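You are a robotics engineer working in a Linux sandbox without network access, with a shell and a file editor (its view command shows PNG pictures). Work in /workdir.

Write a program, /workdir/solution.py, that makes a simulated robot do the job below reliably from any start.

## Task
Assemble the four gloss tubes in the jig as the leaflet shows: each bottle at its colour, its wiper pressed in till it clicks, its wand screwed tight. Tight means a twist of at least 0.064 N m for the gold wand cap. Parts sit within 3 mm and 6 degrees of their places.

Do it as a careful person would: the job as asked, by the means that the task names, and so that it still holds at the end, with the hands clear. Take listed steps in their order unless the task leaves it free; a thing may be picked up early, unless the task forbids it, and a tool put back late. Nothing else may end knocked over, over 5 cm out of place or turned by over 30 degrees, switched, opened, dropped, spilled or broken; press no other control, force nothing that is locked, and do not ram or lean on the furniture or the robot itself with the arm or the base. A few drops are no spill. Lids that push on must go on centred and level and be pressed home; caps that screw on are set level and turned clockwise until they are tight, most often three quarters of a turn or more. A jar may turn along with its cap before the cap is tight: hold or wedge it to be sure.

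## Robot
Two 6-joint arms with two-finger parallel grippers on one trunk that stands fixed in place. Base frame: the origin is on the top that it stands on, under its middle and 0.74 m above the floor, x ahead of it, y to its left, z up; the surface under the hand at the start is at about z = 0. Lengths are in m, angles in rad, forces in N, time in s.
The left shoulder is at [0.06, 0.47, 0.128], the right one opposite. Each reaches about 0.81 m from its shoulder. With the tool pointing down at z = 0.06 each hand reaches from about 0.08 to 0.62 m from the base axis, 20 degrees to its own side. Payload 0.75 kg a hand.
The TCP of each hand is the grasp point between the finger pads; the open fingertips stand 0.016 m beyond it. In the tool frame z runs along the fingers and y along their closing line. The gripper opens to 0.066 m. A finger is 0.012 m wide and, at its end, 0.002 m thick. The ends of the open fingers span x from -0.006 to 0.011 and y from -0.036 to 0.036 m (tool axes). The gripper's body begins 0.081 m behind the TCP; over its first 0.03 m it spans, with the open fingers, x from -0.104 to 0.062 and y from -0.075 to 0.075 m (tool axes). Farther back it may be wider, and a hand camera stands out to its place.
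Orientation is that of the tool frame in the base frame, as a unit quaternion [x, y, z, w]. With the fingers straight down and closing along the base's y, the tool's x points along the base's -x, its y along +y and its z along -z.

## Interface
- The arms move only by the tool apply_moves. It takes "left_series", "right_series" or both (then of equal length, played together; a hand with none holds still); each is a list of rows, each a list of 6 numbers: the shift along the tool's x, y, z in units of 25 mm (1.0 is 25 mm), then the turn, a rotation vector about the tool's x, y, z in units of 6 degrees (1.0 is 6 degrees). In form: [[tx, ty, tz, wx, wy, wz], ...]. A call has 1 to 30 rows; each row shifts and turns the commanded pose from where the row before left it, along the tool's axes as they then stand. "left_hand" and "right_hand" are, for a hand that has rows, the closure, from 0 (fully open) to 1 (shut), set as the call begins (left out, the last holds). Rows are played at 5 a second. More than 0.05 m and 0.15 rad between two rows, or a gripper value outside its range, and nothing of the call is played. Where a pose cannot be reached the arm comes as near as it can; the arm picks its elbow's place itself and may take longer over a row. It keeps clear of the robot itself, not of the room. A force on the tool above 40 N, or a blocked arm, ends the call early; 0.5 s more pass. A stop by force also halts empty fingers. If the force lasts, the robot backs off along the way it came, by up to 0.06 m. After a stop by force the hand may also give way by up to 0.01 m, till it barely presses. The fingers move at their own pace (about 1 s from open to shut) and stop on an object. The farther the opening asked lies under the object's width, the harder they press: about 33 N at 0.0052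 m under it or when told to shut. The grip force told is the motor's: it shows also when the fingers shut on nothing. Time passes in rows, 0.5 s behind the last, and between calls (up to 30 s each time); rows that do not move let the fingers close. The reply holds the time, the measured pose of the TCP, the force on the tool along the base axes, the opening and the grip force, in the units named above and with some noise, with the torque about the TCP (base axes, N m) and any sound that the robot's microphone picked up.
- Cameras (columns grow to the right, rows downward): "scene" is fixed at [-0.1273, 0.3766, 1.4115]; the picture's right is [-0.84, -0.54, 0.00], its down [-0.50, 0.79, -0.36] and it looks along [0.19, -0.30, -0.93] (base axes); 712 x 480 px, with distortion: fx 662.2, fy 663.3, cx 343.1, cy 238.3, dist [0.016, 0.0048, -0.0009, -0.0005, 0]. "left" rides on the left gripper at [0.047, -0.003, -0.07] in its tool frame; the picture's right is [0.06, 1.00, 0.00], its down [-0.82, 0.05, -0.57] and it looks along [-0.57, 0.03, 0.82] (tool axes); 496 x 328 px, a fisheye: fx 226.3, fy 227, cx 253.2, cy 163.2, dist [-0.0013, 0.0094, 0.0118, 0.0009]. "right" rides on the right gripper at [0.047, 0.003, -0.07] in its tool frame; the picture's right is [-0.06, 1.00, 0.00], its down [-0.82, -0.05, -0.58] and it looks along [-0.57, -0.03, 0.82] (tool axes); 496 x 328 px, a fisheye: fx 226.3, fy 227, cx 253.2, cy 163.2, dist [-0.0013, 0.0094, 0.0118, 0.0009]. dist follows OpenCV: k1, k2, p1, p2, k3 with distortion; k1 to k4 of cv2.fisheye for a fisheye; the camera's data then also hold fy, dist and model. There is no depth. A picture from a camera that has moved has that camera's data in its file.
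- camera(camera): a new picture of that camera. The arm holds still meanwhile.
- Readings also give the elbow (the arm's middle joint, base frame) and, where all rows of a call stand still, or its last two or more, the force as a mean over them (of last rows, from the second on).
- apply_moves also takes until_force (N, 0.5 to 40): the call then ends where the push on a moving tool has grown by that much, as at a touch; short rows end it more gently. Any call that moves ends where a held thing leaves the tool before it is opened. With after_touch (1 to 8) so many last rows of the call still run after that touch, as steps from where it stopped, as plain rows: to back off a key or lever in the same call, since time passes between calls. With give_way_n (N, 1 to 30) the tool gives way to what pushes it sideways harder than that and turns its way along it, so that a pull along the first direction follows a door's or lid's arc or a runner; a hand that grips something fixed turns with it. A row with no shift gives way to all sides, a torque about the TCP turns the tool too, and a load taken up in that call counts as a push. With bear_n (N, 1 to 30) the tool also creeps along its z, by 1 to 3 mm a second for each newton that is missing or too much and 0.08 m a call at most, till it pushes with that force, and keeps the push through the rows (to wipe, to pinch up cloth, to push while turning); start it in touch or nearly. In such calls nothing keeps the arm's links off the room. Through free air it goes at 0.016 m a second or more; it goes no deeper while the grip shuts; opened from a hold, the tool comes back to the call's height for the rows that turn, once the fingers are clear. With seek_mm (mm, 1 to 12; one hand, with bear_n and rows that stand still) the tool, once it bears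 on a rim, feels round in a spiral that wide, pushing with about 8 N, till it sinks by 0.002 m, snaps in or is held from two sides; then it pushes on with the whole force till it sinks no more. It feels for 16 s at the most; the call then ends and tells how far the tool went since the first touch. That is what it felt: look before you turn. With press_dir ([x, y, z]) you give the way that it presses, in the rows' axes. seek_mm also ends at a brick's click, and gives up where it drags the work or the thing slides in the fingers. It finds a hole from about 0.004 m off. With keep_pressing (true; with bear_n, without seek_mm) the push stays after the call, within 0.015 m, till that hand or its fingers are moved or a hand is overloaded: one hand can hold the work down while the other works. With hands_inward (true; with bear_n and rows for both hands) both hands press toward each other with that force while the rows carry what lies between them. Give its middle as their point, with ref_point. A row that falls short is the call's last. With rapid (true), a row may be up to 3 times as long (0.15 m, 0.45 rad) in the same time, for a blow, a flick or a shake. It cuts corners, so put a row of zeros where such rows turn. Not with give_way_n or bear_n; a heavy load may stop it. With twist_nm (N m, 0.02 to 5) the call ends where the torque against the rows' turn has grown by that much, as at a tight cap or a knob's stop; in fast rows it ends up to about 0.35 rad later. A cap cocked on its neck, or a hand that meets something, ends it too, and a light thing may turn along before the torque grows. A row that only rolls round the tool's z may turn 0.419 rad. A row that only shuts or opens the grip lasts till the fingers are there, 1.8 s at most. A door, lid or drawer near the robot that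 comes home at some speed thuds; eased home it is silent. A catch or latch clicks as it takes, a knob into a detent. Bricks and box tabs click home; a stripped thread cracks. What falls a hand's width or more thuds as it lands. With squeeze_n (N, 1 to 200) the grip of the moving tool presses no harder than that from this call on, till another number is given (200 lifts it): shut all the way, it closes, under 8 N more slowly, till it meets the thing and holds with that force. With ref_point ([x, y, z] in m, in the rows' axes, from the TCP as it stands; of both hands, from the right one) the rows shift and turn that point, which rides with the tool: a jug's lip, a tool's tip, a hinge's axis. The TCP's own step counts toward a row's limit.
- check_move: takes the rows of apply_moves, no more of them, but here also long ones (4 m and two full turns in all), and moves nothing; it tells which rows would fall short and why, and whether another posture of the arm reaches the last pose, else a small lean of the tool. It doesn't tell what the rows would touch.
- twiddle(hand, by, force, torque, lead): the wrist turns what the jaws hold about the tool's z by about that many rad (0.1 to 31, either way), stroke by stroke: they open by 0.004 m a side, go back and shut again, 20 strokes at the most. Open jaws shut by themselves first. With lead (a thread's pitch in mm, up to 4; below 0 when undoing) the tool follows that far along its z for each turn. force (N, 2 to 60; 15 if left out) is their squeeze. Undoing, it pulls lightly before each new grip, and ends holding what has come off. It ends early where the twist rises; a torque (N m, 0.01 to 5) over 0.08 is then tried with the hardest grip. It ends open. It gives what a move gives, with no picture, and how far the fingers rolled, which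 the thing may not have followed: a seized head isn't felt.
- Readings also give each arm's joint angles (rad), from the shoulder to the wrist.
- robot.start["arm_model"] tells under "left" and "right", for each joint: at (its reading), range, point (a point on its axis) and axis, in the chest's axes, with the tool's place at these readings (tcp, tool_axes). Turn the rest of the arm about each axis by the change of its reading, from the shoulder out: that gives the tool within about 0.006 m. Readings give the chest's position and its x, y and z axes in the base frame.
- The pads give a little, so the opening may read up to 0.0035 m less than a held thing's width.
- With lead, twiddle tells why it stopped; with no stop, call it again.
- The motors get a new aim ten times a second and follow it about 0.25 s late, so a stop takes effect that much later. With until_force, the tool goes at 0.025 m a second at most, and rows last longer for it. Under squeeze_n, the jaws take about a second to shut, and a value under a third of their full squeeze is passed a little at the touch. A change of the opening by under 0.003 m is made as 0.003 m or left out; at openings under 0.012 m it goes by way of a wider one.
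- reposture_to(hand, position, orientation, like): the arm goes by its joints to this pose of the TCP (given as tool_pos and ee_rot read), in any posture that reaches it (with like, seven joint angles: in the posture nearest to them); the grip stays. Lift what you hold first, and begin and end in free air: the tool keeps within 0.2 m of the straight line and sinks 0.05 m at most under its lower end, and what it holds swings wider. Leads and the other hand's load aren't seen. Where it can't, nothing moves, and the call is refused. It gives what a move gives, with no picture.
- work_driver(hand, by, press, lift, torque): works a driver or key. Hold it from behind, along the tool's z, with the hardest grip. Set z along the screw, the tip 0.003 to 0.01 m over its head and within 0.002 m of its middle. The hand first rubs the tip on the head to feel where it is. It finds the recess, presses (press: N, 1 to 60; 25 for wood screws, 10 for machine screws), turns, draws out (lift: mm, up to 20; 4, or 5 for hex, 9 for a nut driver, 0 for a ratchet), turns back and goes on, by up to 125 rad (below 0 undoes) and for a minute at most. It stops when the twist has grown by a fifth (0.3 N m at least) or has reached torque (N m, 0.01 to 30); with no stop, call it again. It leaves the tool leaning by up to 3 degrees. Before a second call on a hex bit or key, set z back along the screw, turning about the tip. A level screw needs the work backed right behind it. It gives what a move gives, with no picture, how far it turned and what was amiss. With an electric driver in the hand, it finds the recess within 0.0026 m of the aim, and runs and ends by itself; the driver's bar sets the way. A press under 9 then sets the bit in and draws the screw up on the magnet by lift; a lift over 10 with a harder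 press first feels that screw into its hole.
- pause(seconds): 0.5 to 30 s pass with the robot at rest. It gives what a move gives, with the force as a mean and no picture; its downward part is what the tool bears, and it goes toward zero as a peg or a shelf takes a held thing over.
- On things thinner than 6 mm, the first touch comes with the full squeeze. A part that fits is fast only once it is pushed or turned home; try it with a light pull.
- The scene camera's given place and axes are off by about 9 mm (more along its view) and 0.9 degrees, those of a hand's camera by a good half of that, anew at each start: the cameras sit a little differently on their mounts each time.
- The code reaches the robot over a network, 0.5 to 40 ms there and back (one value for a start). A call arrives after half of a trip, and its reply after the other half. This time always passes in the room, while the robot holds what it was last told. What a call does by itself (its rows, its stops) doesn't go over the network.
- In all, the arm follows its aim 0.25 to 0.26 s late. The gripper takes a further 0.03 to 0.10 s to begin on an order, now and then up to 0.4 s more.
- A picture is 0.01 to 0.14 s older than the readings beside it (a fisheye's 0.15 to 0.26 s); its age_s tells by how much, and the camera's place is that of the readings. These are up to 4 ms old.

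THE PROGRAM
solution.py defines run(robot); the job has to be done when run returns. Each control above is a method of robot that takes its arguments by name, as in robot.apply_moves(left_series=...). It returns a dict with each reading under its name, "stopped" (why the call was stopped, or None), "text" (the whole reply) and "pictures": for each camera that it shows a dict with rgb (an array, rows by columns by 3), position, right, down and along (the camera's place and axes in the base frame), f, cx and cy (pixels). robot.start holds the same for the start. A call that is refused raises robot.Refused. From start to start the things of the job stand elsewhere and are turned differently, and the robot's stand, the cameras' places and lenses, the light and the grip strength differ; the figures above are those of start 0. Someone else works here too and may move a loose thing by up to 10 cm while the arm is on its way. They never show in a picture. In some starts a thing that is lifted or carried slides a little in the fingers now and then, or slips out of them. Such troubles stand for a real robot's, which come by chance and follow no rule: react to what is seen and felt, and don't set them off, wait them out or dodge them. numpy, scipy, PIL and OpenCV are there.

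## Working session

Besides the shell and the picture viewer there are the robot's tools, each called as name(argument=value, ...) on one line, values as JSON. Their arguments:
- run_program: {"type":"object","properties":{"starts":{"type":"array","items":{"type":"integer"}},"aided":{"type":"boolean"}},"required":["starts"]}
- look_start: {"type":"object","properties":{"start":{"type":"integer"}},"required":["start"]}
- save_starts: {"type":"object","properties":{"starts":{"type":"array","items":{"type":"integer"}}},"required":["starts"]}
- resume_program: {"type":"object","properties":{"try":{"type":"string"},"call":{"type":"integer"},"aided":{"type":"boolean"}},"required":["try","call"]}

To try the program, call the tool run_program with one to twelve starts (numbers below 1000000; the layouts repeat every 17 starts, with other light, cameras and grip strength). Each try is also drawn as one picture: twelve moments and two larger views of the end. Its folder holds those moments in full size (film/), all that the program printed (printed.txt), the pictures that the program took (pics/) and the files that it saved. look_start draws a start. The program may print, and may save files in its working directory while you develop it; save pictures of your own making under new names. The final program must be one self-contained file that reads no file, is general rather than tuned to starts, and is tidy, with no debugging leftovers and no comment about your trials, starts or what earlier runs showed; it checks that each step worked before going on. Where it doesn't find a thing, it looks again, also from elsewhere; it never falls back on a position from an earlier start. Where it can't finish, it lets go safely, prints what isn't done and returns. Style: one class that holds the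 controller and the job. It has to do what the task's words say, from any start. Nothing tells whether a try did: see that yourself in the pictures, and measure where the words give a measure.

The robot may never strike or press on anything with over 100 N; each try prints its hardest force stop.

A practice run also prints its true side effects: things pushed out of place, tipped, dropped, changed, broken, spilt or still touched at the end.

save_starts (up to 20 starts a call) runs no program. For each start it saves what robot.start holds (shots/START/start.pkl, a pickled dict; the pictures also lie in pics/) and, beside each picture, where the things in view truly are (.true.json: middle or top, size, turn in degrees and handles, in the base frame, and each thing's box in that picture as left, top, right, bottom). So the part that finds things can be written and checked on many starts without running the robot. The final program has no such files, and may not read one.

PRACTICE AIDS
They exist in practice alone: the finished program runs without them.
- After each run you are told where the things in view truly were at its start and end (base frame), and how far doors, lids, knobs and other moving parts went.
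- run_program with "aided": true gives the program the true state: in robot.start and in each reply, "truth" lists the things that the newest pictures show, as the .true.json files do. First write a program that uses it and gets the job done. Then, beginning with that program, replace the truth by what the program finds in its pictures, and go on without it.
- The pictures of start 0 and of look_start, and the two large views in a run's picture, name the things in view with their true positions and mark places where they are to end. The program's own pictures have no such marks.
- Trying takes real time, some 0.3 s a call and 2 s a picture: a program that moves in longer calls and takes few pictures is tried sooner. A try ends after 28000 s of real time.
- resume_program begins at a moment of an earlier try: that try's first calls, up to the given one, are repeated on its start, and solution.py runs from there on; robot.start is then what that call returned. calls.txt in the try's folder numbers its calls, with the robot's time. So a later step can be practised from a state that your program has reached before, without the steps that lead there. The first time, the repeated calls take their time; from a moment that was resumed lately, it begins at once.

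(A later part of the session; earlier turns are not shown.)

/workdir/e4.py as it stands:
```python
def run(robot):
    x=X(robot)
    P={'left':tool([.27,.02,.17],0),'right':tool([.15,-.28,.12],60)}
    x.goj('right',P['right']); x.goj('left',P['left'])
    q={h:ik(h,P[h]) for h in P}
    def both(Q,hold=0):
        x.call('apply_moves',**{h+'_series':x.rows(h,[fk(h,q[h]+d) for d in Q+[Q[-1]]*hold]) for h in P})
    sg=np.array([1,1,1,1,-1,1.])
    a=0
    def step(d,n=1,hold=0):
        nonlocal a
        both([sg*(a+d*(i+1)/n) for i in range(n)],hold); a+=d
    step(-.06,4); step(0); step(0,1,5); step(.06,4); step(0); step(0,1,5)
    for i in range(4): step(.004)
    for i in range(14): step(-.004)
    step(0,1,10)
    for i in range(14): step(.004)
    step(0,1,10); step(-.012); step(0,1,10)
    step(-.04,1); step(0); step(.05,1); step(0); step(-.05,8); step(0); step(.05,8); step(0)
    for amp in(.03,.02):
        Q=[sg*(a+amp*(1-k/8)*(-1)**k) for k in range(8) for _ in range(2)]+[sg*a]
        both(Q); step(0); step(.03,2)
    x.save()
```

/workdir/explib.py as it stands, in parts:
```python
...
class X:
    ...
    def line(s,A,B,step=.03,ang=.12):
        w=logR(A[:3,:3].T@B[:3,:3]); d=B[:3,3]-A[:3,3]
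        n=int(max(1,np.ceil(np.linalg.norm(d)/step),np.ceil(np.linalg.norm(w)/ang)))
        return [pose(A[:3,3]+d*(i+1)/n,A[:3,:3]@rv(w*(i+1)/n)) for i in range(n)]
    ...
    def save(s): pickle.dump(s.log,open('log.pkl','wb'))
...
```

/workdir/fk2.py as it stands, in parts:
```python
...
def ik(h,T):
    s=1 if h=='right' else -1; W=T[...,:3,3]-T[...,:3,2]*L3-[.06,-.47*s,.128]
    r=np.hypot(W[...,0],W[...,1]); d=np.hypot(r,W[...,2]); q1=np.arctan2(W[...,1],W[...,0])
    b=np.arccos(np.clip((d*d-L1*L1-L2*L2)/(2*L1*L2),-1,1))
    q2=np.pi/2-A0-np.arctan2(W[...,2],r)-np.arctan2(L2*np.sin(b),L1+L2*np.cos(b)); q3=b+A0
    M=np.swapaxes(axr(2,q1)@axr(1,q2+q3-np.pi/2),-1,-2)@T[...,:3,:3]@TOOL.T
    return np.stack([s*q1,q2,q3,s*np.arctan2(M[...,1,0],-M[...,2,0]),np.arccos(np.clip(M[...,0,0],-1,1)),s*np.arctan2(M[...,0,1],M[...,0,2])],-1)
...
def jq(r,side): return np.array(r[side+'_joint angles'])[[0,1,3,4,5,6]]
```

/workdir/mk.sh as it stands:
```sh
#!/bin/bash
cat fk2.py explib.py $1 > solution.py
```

run_program(starts=[1,4,8])

```text
start 1: the program crashed; ended at 46 s after 47 calls; force stops 0; side effects: none; picture: runs/005_start1/film.png
truly, at the start (base frame, m): capping jig middle [0.268, 0.073, 0.017], turned -90.0 degrees; pink gloss bottle middle [0.319, 0.282, 0.043], turned -95.0 degrees; red gloss bottle middle [0.16, 0.344, 0.037], turned 138.0 degrees; orange gloss bottle middle [0.131, 0.113, 0.037], turned 90.0 degrees; purple gloss bottle middle [0.324, 0.346, 0.043], turned -95.0 degrees; neck wiper middle [0.187, -0.089, 0.006], turned -141.0 degrees; gold wand cap middle [0.374, -0.282, 0.011], turned -143.0 degrees; neck wiper middle [0.158, -0.194, 0.006], turned -57.0 degrees; gold wand cap middle [0.35, -0.035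, 0.011], turned -14.0 degrees; neck wiper middle [0.199, -0.238, 0.006], turned -110.0 degrees; gold wand cap middle [0.407, -0.265, 0.011], turned 67.0 degrees; neck wiper middle [0.212, -0.334, 0.006], turned -154.0 degrees; gold wand cap middle [0.377, -0.154, 0.01], turned 129.0 degrees; gloss tube leaflet middle [0.518, 0.072, 0.133], turned -90.0 degrees; wand rack middle [0.288, -0.198, 0.034], turned -90.0 degrees; black air hose middle [0.443, -0.295, 0.004]
truly, at the end (base frame, m): capping jig middle [0.268, 0.073, 0.017], turned -90.0 degrees; pink gloss bottle middle [0.319, 0.282, 0.043], turned -95.0 degrees; red gloss bottle middle [0.16, 0.344, 0.037], turned 138.0 degrees; orange gloss bottle middle [0.131, 0.113, 0.037], turned 90.0 degrees; purple gloss bottle middle [0.324, 0.346, 0.043], turned -95.0 degrees; neck wiper middle [0.187, -0.089, 0.006], turned -141.0 degrees; gold wand cap middle [0.374, -0.282, 0.011], turned -143.0 degrees; neck wiper middle [0.158, -0.194, 0.006], turned -57.0 degrees; gold wand cap middle [0.35, -0.035, 0.011], turned -14.0 degrees; neck wiper middle [0.199, -0.238, 0.006], turned -110.0 degrees; gold wand cap middle [0.407, -0.265, 0.011], turned 67.0 degrees; neck wiper middle [0.212, -0.334, 0.006], turned -154.0 degrees; gold wand cap middle [0.377, -0.154, 0.01], turned 129.0 degrees; wand rack middle [0.288, -0.198, 0.034], turned -90.0 degrees; gloss tube leaflet middle [0.518, 0.072, 0.133], turned -90.0 degrees; black air hose middle [0.443, -0.295, 0.004]
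Traceback (most recent call last):
  File "solution.py", line 97, in run
    step(-.04,1); step(0); step(.05,1); step(0); step(-.05,8); step(0); step(.05,8); step(0)
                           ~~~~^^^^^^^
  File "solution.py", line 90, in step
    both([sg*(a+d*(i+1)/n) for i in range(n)],hold); a+=d
    ~~~~^^^^^^^^^^^^^^^^^^^^^^^^^^^^^^^^^^^^^^^^^^^
  File "solution.py", line 85, in both
    x.call('apply_moves',**{h+'_series':x.rows(h,[fk(h,q[h]+d) for d in Q+[Q[-1]]*hold]) for h in P})
    ~~~~~~^^^^^^^^^^^^^^^^^^^^^^^^^^^^^^^^^^^^^^^^^^^^^^^^^^^^^^^^^^^^^^^^^^^^^^^^^^^^^^^^^^^^^^^^^^^
  File "solution.py", line 38, in call
    r=getattr(s.r,name)(**kw)
Refused: row 1 steps farther than a row can; nothing moved

start 4: the program crashed; ended at 46 s after 47 calls; force stops 0; side effects: none; picture: runs/005_start4/film.png
truly, at the start (base frame, m): capping jig middle [0.268, 0.073, 0.017], turned -90.0 degrees; pink gloss bottle middle [0.354, 0.208, 0.037], turned 33.0 degrees; red gloss bottle middle [0.181, 0.391, 0.037], turned 62.0 degrees; orange gloss bottle middle [0.123, 0.296, 0.037], turned -2.0 degrees; purple gloss bottle middle [0.326, 0.357, 0.043], turned -88.0 degrees; neck wiper middle [0.16, -0.066, 0.006], turned 81.0 degrees; gold wand cap middle [0.283, -0.095, 0.011], turned 157.0 degrees; neck wiper middle [0.237, -0.2, 0.014], turned -176.0 degrees; gold wand cap middle [0.307, -0.365, 0.01], turned 144.0 degrees; neck wiper middle [0.151, -0.314, 0.006], turned 133.0 degrees; gold wand cap middle [0.371, -0.161, 0.011], turned -13.0 degrees; neck wiper middle [0.154, -0.234, 0.006], turned -95.0 degrees; gold wand cap middle [0.38, -0.336, 0.011], turned -95.0 degrees; wand rack middle [0.288, -0.198, 0.034], turned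 -90.0 degrees; gloss tube leaflet middle [0.539, 0.032, 0.133], turned -92.0 degrees; black air hose middle [0.443, -0.295, 0.004]
truly, at the end (base frame, m): capping jig middle [0.268, 0.073, 0.017], turned -90.0 degrees; pink gloss bottle middle [0.354, 0.208, 0.037], turned 33.0 degrees; red gloss bottle middle [0.181, 0.391, 0.037], turned 62.0 degrees; orange gloss bottle middle [0.123, 0.296, 0.037], turned -2.0 degrees; purple gloss bottle middle [0.326, 0.357, 0.043], turned -88.0 degrees; neck wiper middle [0.16, -0.066, 0.006], turned 81.0 degrees; gold wand cap middle [0.283, -0.095, 0.011], turned 157.0 degrees; neck wiper middle [0.237, -0.2, 0.014], turned -176.0 degrees; gold wand cap middle [0.307, -0.365, 0.01], turned 144.0 degrees; neck wiper middle [0.151, -0.314, 0.006], turned 133.0 degrees; gold wand cap middle [0.371, -0.161, 0.011], turned -13.0 degrees; neck wiper middle [0.154, -0.234, 0.006], turned -95.0 degrees; gold wand cap middle [0.38, -0.336, 0.011], turned -95.0 degrees; wand rack middle [0.288, -0.198, 0.034], turned -90.0 degrees; gloss tube leaflet middle [0.539, 0.032, 0.133], turned -92.0 degrees; black air hose middle [0.443, -0.295, 0.004]
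Traceback (most recent call last):
  File "solution.py", line 97, in run
    step(-.04,1); step(0); step(.05,1); step(0); step(-.05,8); step(0); step(.05,8); step(0)
                           ~~~~^^^^^^^
  File "solution.py", line 90, in step
    both([sg*(a+d*(i+1)/n) for i in range(n)],hold); a+=d
    ~~~~^^^^^^^^^^^^^^^^^^^^^^^^^^^^^^^^^^^^^^^^^^^
  File "solution.py", line 85, in both
    x.call('apply_moves',**{h+'_series':x.rows(h,[fk(h,q[h]+d) for d in Q+[Q[-1]]*hold]) for h in P})
    ~~~~~~^^^^^^^^^^^^^^^^^^^^^^^^^^^^^^^^^^^^^^^^^^^^^^^^^^^^^^^^^^^^^^^^^^^^^^^^^^^^^^^^^^^^^^^^^^^
  File "solution.py", line 38, in call
    r=getattr(s.r,name)(**kw)
Refused: row 1 steps farther than a row can; nothing moved

start 8: the program crashed; ended at 45 s after 47 calls; force stops 0; side effects: none; picture: runs/005_start8/film.png
truly, at the start (base frame, m): capping jig middle [0.268, 0.073, 0.017], turned -90.0 degrees; pink gloss bottle middle [0.372, 0.205, 0.037], turned -28.0 degrees; red gloss bottle middle [0.243, 0.342, 0.043], turned -79.0 degrees; orange gloss bottle middle [0.255, 0.279, 0.043], turned -79.0 degrees; purple gloss bottle middle [0.306, 0.354, 0.043], turned -79.0 degrees; neck wiper middle [0.153, -0.05, 0.006], turned -153.0 degrees; gold wand cap middle [0.405, -0.131, 0.011], turned -120.0 degrees; neck wiper middle [0.124, -0.318, 0.006], turned 58.0 degrees; gold wand cap middle [0.319, -0.313, 0.011], turned 89.0 degrees; neck wiper middle [0.154, -0.242, 0.006], turned -12.0 degrees; gold wand cap middle [0.379, 0.115, 0.01], turned 17.0 degrees; neck wiper middle [0.216, -0.276, 0.006], turned 87.0 degrees; gold wand cap middle [0.418, -0.053, 0.01], turned -82.0 degrees; wand rack middle [0.288, -0.198, 0.034], turned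 -90.0 degrees; bottle board middle [0.281, 0.316, 0.008], turned -79.0 degrees; gloss tube leaflet middle [0.538, 0.087, 0.133], turned -85.0 degrees
truly, at the end (base frame, m): capping jig middle [0.268, 0.073, 0.017], turned -90.0 degrees; pink gloss bottle middle [0.372, 0.205, 0.037], turned -28.0 degrees; red gloss bottle middle [0.243, 0.342, 0.043], turned -79.0 degrees; orange gloss bottle middle [0.255, 0.279, 0.043], turned -79.0 degrees; purple gloss bottle middle [0.306, 0.354, 0.043], turned -79.0 degrees; neck wiper middle [0.153, -0.05, 0.006], turned -153.0 degrees; gold wand cap middle [0.405, -0.131, 0.011], turned -120.0 degrees; neck wiper middle [0.124, -0.318, 0.006], turned 58.0 degrees; gold wand cap middle [0.319, -0.313, 0.011], turned 89.0 degrees; neck wiper middle [0.154, -0.242, 0.006], turned -12.0 degrees; gold wand cap middle [0.379, 0.115, 0.01], turned 17.0 degrees; neck wiper middle [0.216, -0.276, 0.006], turned 87.0 degrees; gold wand cap middle [0.418, -0.053, 0.01], turned -82.0 degrees; wand rack middle [0.288, -0.198, 0.034], turned -90.0 degrees; gloss tube leaflet middle [0.538, 0.087, 0.133], turned -85.0 degrees; black air hose middle [0.443, -0.295, 0.004]
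Traceback (most recent call last):
  File "solution.py", line 97, in run
    step(-.04,1); step(0); step(.05,1); step(0); step(-.05,8); step(0); step(.05,8); step(0)
                           ~~~~^^^^^^^
  File "solution.py", line 90, in step
    both([sg*(a+d*(i+1)/n) for i in range(n)],hold); a+=d
    ~~~~^^^^^^^^^^^^^^^^^^^^^^^^^^^^^^^^^^^^^^^^^^^
  File "solution.py", line 85, in both
    x.call('apply_moves',**{h+'_series':x.rows(h,[fk(h,q[h]+d) for d in Q+[Q[-1]]*hold]) for h in P})
    ~~~~~~^^^^^^^^^^^^^^^^^^^^^^^^^^^^^^^^^^^^^^^^^^^^^^^^^^^^^^^^^^^^^^^^^^^^^^^^^^^^^^^^^^^^^^^^^^^
  File "solution.py", line 38, in call
    r=getattr(s.r,name)(**kw)
Refused: row 1 steps farther than a row can; nothing moved
```

```bash
cd /workdir; python3 - <<'E'
s=open('e4.py').read()
s=s.replace("step(-.04,1); step(0); step(.05,1)","step(-.03,1); step(0); step(.03,1)").replace("for amp in(.03,.02)","for amp in(.018,.012)")
s=s.replace("def run(robot):\n    x=X(robot)\n","def job(x):\n").replace("    x.save()\n","")
open('e4.py','w').write(s)
open('explib.py','a').write('''
def run(robot):
    x=X(robot)
    try: job(x)
    finally: x.save()
''')
E
./mk.sh e4.py
```

```text
(no output)
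```

run_program(starts=[1,8], aided=true)

```text
start 1: the program ran to its end; ended at 65 s after 58 calls; force stops 0; side effects: none; picture: runs/006_start1/film.png
truly, at the start (base frame, m): capping jig middle [0.268, 0.073, 0.017], turned -90.0 degrees; pink gloss bottle middle [0.319, 0.282, 0.043], turned -95.0 degrees; red gloss bottle middle [0.16, 0.344, 0.037], turned 138.0 degrees; orange gloss bottle middle [0.131, 0.113, 0.037], turned 90.0 degrees; purple gloss bottle middle [0.324, 0.346, 0.043], turned -95.0 degrees; neck wiper middle [0.187, -0.089, 0.006], turned -141.0 degrees; gold wand cap middle [0.374, -0.282, 0.011], turned -143.0 degrees; neck wiper middle [0.158, -0.194, 0.006], turned -57.0 degrees; gold wand cap middle [0.35, -0.035, 0.011], turned -14.0 degrees; neck wiper middle [0.199, -0.238, 0.006], turned -110.0 degrees; gold wand cap middle [0.407, -0.265, 0.011], turned 67.0 degrees; neck wiper middle [0.212, -0.334, 0.006], turned -154.0 degrees; gold wand cap middle [0.377, -0.154, 0.01], turned 129.0 degrees; gloss tube leaflet middle [0.518, 0.072, 0.133], turned -90.0 degrees; wand rack middle [0.288, -0.198, 0.034], turned -90.0 degrees; black air hose middle [0.443, -0.295, 0.004]
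truly, at the end (base frame, m): capping jig middle [0.268, 0.073, 0.017], turned -90.0 degrees; pink gloss bottle middle [0.319, 0.282, 0.043], turned -95.0 degrees; red gloss bottle middle [0.16, 0.344, 0.037], turned 138.0 degrees; orange gloss bottle middle [0.131, 0.113, 0.037], turned 90.0 degrees; purple gloss bottle middle [0.324, 0.346, 0.043], turned -95.0 degrees; neck wiper middle [0.187, -0.089, 0.006], turned -141.0 degrees; gold wand cap middle [0.374, -0.282, 0.011], turned -143.0 degrees; neck wiper middle [0.158, -0.194, 0.006], turned -57.0 degrees; gold wand cap middle [0.35, -0.035, 0.011], turned -14.0 degrees; neck wiper middle [0.199, -0.238, 0.006], turned -110.0 degrees; gold wand cap middle [0.407, -0.265, 0.011], turned 67.0 degrees; neck wiper middle [0.212, -0.334, 0.006], turned -154.0 degrees; gold wand cap middle [0.377, -0.154, 0.01], turned 129.0 degrees; wand rack middle [0.288, -0.198, 0.034], turned -90.0 degrees; gloss tube leaflet middle [0.518, 0.072, 0.133], turned -90.0 degrees; black air hose middle [0.443, -0.295, 0.004]

start 8: the program ran to its end; ended at 63 s after 58 calls; force stops 0; side effects: none; picture: runs/006_start8/film.png
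truly, at the start (base frame, m): capping jig middle [0.268, 0.073, 0.017], turned -90.0 degrees; pink gloss bottle middle [0.372, 0.205, 0.037], turned -28.0 degrees; red gloss bottle middle [0.243, 0.342, 0.043], turned -79.0 degrees; orange gloss bottle middle [0.255, 0.279, 0.043], turned -79.0 degrees; purple gloss bottle middle [0.306, 0.354, 0.043], turned -79.0 degrees; neck wiper middle [0.153, -0.05, 0.006], turned -153.0 degrees; gold wand cap middle [0.405, -0.131, 0.011], turned -120.0 degrees; neck wiper middle [0.124, -0.318, 0.006], turned 58.0 degrees; gold wand cap middle [0.319, -0.313, 0.011], turned 89.0 degrees; neck wiper middle [0.154, -0.242, 0.006], turned -12.0 degrees; gold wand cap middle [0.379, 0.115, 0.01], turned 17.0 degrees; neck wiper middle [0.216, -0.276, 0.006], turned 87.0 degrees; gold wand cap middle [0.418, -0.053, 0.01], turned -82.0 degrees; wand rack middle [0.288, -0.198, 0.034], turned -90.0 degrees; bottle board middle [0.281, 0.316, 0.008], turned -79.0 degrees; gloss tube leaflet middle [0.538, 0.087, 0.133], turned -85.0 degrees
truly, at the end (base frame, m): capping jig middle [0.268, 0.073, 0.017], turned -90.0 degrees; pink gloss bottle middle [0.372, 0.205, 0.037], turned -28.0 degrees; red gloss bottle middle [0.243, 0.342, 0.043], turned -79.0 degrees; orange gloss bottle middle [0.255, 0.279, 0.043], turned -79.0 degrees; purple gloss bottle middle [0.306, 0.354, 0.043], turned -79.0 degrees; neck wiper middle [0.153, -0.05, 0.006], turned -153.0 degrees; gold wand cap middle [0.405, -0.131, 0.011], turned -120.0 degrees; neck wiper middle [0.124, -0.318, 0.006], turned 58.0 degrees; gold wand cap middle [0.319, -0.313, 0.011], turned 89.0 degrees; neck wiper middle [0.154, -0.242, 0.006], turned -12.0 degrees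; gold wand cap middle [0.379, 0.115, 0.01], turned 17.0 degrees; neck wiper middle [0.216, -0.276, 0.006], turned 87.0 degrees; gold wand cap middle [0.418, -0.053, 0.01], turned -82.0 degrees; wand rack middle [0.288, -0.198, 0.034], turned -90.0 degrees; gloss tube leaflet middle [0.538, 0.087, 0.133], turned -85.0 degrees; black air hose middle [0.443, -0.295, 0.004]
```

```bash
cd /workdir; python3 - <<'E'
import pickle,numpy as np
from fk2 import *
from PIL import Image,ImageDraw
W=Image.new('RGB',(6*320,4*260),'white'); d=ImageDraw.Draw(W)
for row,(run,h) in enumerate([(r,h) for r in('006_start1','006_start8') for h in('left','right')]):
    log=pickle.load(open(f'runs/{run}/log.pkl','rb'))[3:]
    E=np.array([(ik(h,C[h])-jq(r,h))*1e3*[1,1,1,1,-1,1] for n,kw,r,C in log])
    for j in range(6):
        for k in range(-3,4): d.line([j*320+5,row*260+130+35*k,j*320+315,row*260+130+35*k],fill='black' if k==0 else (210,210,210))
        for k in(6,10,24,25,39,42,50): d.line([j*320+10+k*5.2-2.6,row*260+25,j*320+10+k*5.2-2.6,row*260+235],fill=(200,230,200))
        pts=[(j*320+10+i*5.2,row*260+130-e*3.5) for i,e in enumerate(E[:,j])]; d.line(pts,fill='blue')
        for X,Y in pts: d.ellipse([X-1.5,Y-1.5,X+1.5,Y+1.5],fill='red')
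W.save('viz/a.png')
E
```

```text
(no output)
```

View /workdir/viz/a.png

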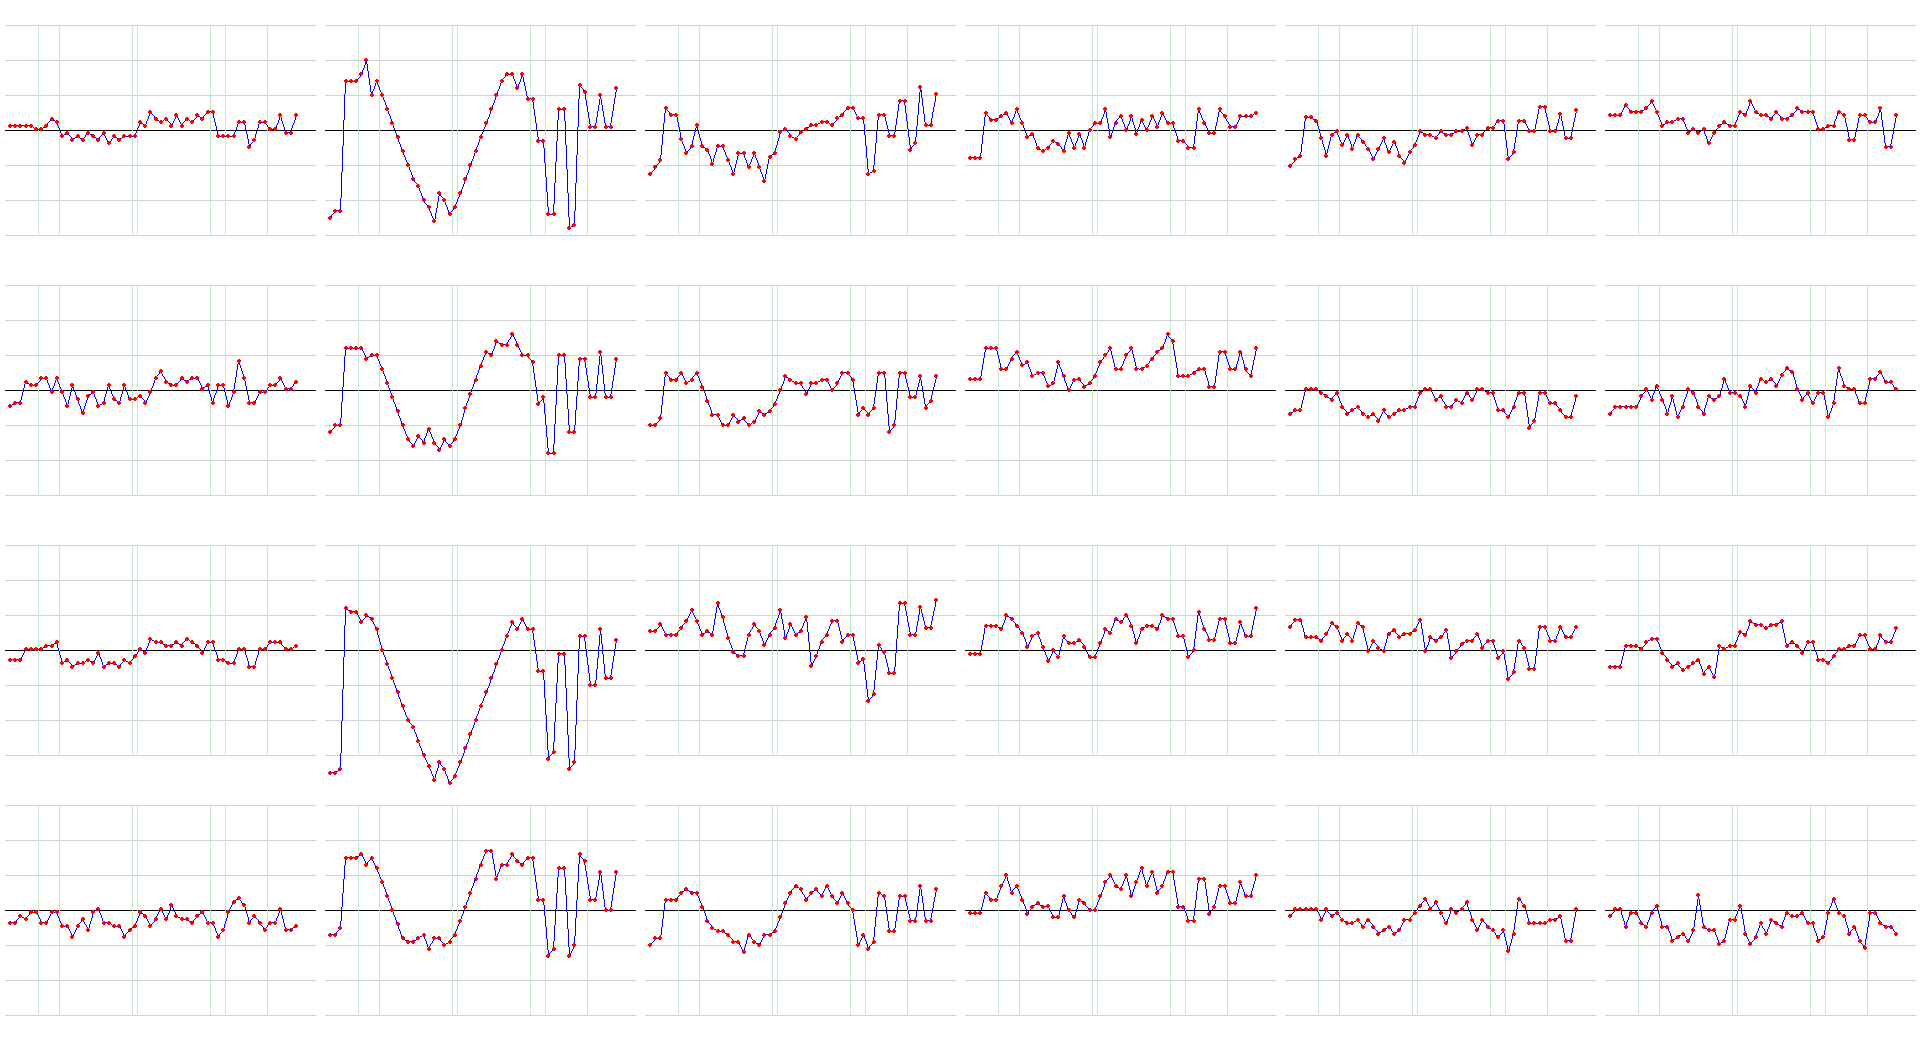

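```bash
cd /workdir; ls; cat fk2.py; cat explib.py; cat cam.py; cat mk.sh; cat util.py
```

```text
an1.py
calib.pkl
cam.py
e2.py
e3.py
e4.py
explib.py
finger.pkl
fingerfit.py
fk2.py
jigfit.py
kin.py
mk.sh
pics
runs
shots
solution.py
start0
truth.py
util.py
viz
import numpy as np
from scipy.spatial.transform import Rotation as Rot
def rv(v): return Rot.from_rotvec(v).as_matrix()
def logR(R): return Rot.from_matrix(R).as_rotvec()
def pose(p,R):
    T=np.eye(4);T[:3,:3]=R;T[:3,3]=p;return T
def axr(k,a):
    a=np.asarray(a,float); R=np.zeros(a.shape+(3,3)); i,j=(k+1)%3,(k+2)%3
    R[...,k,k]=1; R[...,i,i]=R[...,j,j]=np.cos(a); R[...,j,i]=np.sin(a); R[...,i,j]=-np.sin(a); return R
TOOL=np.array([[0,0,1.],[0,1,0],[-1,0,0]])
L1,L2,L3,A0=np.hypot(.3,.06),.3,.2,np.arctan2(.06,.3)
def fk(h,q,full=False):
    s=1 if h=='right' else -1; q=np.asarray(q,float); S=np.array([.06,-.47*s,.128])
    R1=axr(2,s*q[...,0]); E=S+(R1@axr(1,q[...,1]+A0-np.pi/2))[...,0]*L1
    R3=R1@axr(1,q[...,1]+q[...,2]-np.pi/2); W=E+R3[...,0]*L2
    R=R3@axr(0,s*q[...,3])@axr(1,q[...,4])@axr(0,s*q[...,5])@TOOL
    T=np.zeros(q.shape[:-1]+(4,4)); T[...,:3,:3]=R; T[...,:3,3]=W+R[...,2]*L3; T[...,3,3]=1
    return (T,E,W) if full else T
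def ik(h,T):
    s=1 if h=='right' else -1; W=T[...,:3,3]-T[...,:3,2]*L3-[.06,-.47*s,.128]
    r=np.hypot(W[...,0],W[...,1]); d=np.hypot(r,W[...,2]); q1=np.arctan2(W[...,1],W[...,0])
    b=np.arccos(np.clip((d*d-L1*L1-L2*L2)/(2*L1*L2),-1,1))
    q2=np.pi/2-A0-np.arctan2(W[...,2],r)-np.arctan2(L2*np.sin(b),L1+L2*np.cos(b)); q3=b+A0
    M=np.swapaxes(axr(2,q1)@axr(1,q2+q3-np.pi/2),-1,-2)@T[...,:3,:3]@TOOL.T
    return np.stack([s*q1,q2,q3,s*np.arctan2(M[...,1,0],-M[...,2,0]),np.arccos(np.clip(M[...,0,0],-1,1)),s*np.arctan2(M[...,0,1],M[...,0,2])],-1)
def rd(r,side): return pose(r[side+'_tool_pos'],Rot.from_quat(r[side+'_ee_rot']).as_matrix())
def jq(r,side): return np.array(r[side+'_joint angles'])[[0,1,3,4,5,6]]
import pickle, time
DOWN=np.diag([-1.,1,-1])
def Rz(a): return rv([0,0,a])
def tool(p,yaw=0,tilt=0,side=0):
    return pose(p,Rz(np.radians(yaw))@DOWN@rv([0,np.radians(tilt),0])@rv([np.radians(side),0,0]))
class X:
    def __init__(s,robot):
        s.r=robot; st=robot.start; s.log=[('start',{},st,None)]; s.last=st
        s.C={h:rd(st,h) for h in('left','right')}
    def call(s,name,**kw):
        r=getattr(s.r,name)(**kw)
        if 'left_tool_pos' in r: s.last=r
        if r.get('stopped') or 'out of reach' in r['text']:
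            print('STOP',len(s.log),name,r['stopped'] or [l for l in r['text'].split('\n') if 'reach' in l])
            for h in s.C:
                if h+'_series' in kw or kw.get('hand')==h: s.C[h]=rd(r,h)
        s.log.append((name,kw,r,{h:s.C[h].copy() for h in s.C}))
        return r
    def rows(s,h,Ts):
        out=[]
        for T in Ts:
            D=np.linalg.inv(s.C[h])@T; out.append([float(v) for v in np.r_[D[:3,3]/.025,logR(D[:3,:3])/np.radians(6)]]); s.C[h]=T.copy()
        return out
    def line(s,A,B,step=.03,ang=.12):
        w=logR(A[:3,:3].T@B[:3,:3]); d=B[:3,3]-A[:3,3]
        n=int(max(1,np.ceil(np.linalg.norm(d)/step),np.ceil(np.linalg.norm(w)/ang)))
        return [pose(A[:3,3]+d*(i+1)/n,A[:3,:3]@rv(w*(i+1)/n)) for i in range(n)]
    def play(s,h,Ts,grip=None,**kw):
        if grip is not None: kw[h+'_hand']=grip
        for i in range(0,len(Ts),30):
            r=s.call('apply_moves',**{h+'_series':s.rows(h,Ts[i:i+30])},**kw)
            if r.get('stopped') or 'out of reach' in r['text']: break
        return r
    def go(s,h,*Gs,step=.03,hold=1,**kw):
        Ts=[];A=s.C[h]
        for G in Gs: Ts+=s.line(A,G,step); A=G
        return s.play(h,Ts+[A]*hold,**kw)
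    def goj(s,h,*Gs,hold=1,**kw):
        Ts=[];A=s.C[h]
        for G in Gs:
            a,b=ik(h,A),ik(h,G)
            for n in range(1,99):
                P=fk(h,a+(b-a)*np.linspace(0,1,n+1)[:,None]); D=np.linalg.inv(P[:-1])@P[1:]
                if np.linalg.norm(D[:,:3,3],axis=1).max()<.04 and np.linalg.norm(logR(D[:,:3,:3]),axis=1).max()<.14: break
            Ts+=list(P[1:]); A=G
        return s.play(h,Ts+[A]*hold,**kw)
    def pic(s,c): return s.call('camera',camera=c)['pictures'][c]
    def save(s): pickle.dump(s.log,open('log.pkl','wb'))
def aim(pt,dist,yaw,tilt,up=20):
    R=tool([0,0,0],yaw,tilt)[:3,:3]; a=np.radians(35-up); d=R@np.array([-np.sin(a),0,np.cos(a)])
    return pose(np.array(pt)-d*dist-R@[.047,0,-.07],R)

def run(robot):
    x=X(robot)
    try: job(x)
    finally: x.save()
import numpy as np, cv2
from fk2 import *
def campose(p):
    return pose(p['position'],Rot.from_matrix(np.array([p['right'],p['down'],p['along']]).T).as_matrix())
def proj(p,T,X):
    X=(np.asarray(X,float)-T[:3,3])@T[:3,:3]; k=p['dist']
    if p['model']=='fisheye':
        r=np.hypot(X[...,0],X[...,1])+1e-12; t=np.arctan2(r,X[...,2]); t2=t*t
        s=t*(1+t2*(k[0]+t2*(k[1]+t2*(k[2]+t2*k[3]))))/r; u=X[...,0]*s; v=X[...,1]*s
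    else:
        x=X[...,0]/X[...,2]; y=X[...,1]/X[...,2]; r2=x*x+y*y; s=1+r2*(k[0]+r2*(k[1]+r2*k[4]))
        u=x*s+2*k[2]*x*y+k[3]*(r2+2*x*x); v=y*s+k[2]*(r2+2*y*y)+2*k[3]*x*y
    return np.stack([u*p['f']+p['cx'],v*p['fy']+p['cy']],-1)
def rays(p,uv):
    uv=np.asarray(uv,float); x=(uv[...,0]-p['cx'])/p['f']; y=(uv[...,1]-p['cy'])/p['fy']; k=p['dist']
    if p['model']=='fisheye':
        d=np.hypot(x,y)+1e-12; t=d.copy()
        for i in range(12): t2=t*t; t=d/(1+t2*(k[0]+t2*(k[1]+t2*(k[2]+t2*k[3]))))
        return np.stack([x/d*np.sin(t),y/d*np.sin(t),np.cos(t)],-1)
    r2=x*x+y*y; s=1+r2*(k[0]+r2*k[1]); v=np.stack([x/s,y/s,np.ones_like(x)],-1)
    return v/np.linalg.norm(v,axis=-1,keepdims=True)
def rect(p,T,x0,x1,y0,y1,z,res):
    xs=np.arange(x1,x0,-res); ys=np.arange(y1,y0,-res)
    G=np.stack(np.broadcast_arrays(xs[:,None],ys[None,:],z),-1); uv=proj(p,T,G).astype('f4')
    return cv2.remap(p['rgb'],uv[...,0],uv[...,1],cv2.INTER_CUBIC)
#!/bin/bash
cat fk2.py explib.py $1 > solution.py
import pickle,numpy as np
from PIL import Image,ImageDraw
def pics(run,cam=None):
    log=pickle.load(open(f'/workdir/runs/{run}/log.pkl','rb')); out=[]; last=log[0][2]
    for e in log[1:]:
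        n,kw,r=e[:3]
        if n=='camera':
            if cam is None or kw['camera'] in cam: p=r['pictures'][kw['camera']]; p['name']=kw['camera']; p['read']=last; p['truth']=r.get('truth'); out.append(p)
        elif 'left_tool_pos' in r: last=r
    return out
def sheet(ims,path,cols=4,z=1,box=None):
    ims=[Image.fromarray(i) if isinstance(i,np.ndarray) else i for i in ims]
    if box: ims=[i.crop(box) for i in ims]
    w,h=int(ims[0].size[0]*z),int(ims[0].size[1]*z); W=Image.new('RGB',(w*cols,h*((len(ims)+cols-1)//cols)))
    for k,i in enumerate(ims):
        i=i.resize((w,h),Image.BICUBIC); ImageDraw.Draw(i).text((3,3),str(k),fill='yellow'); W.paste(i,((k%cols)*w,(k//cols)*h))
    W.save(path)
```

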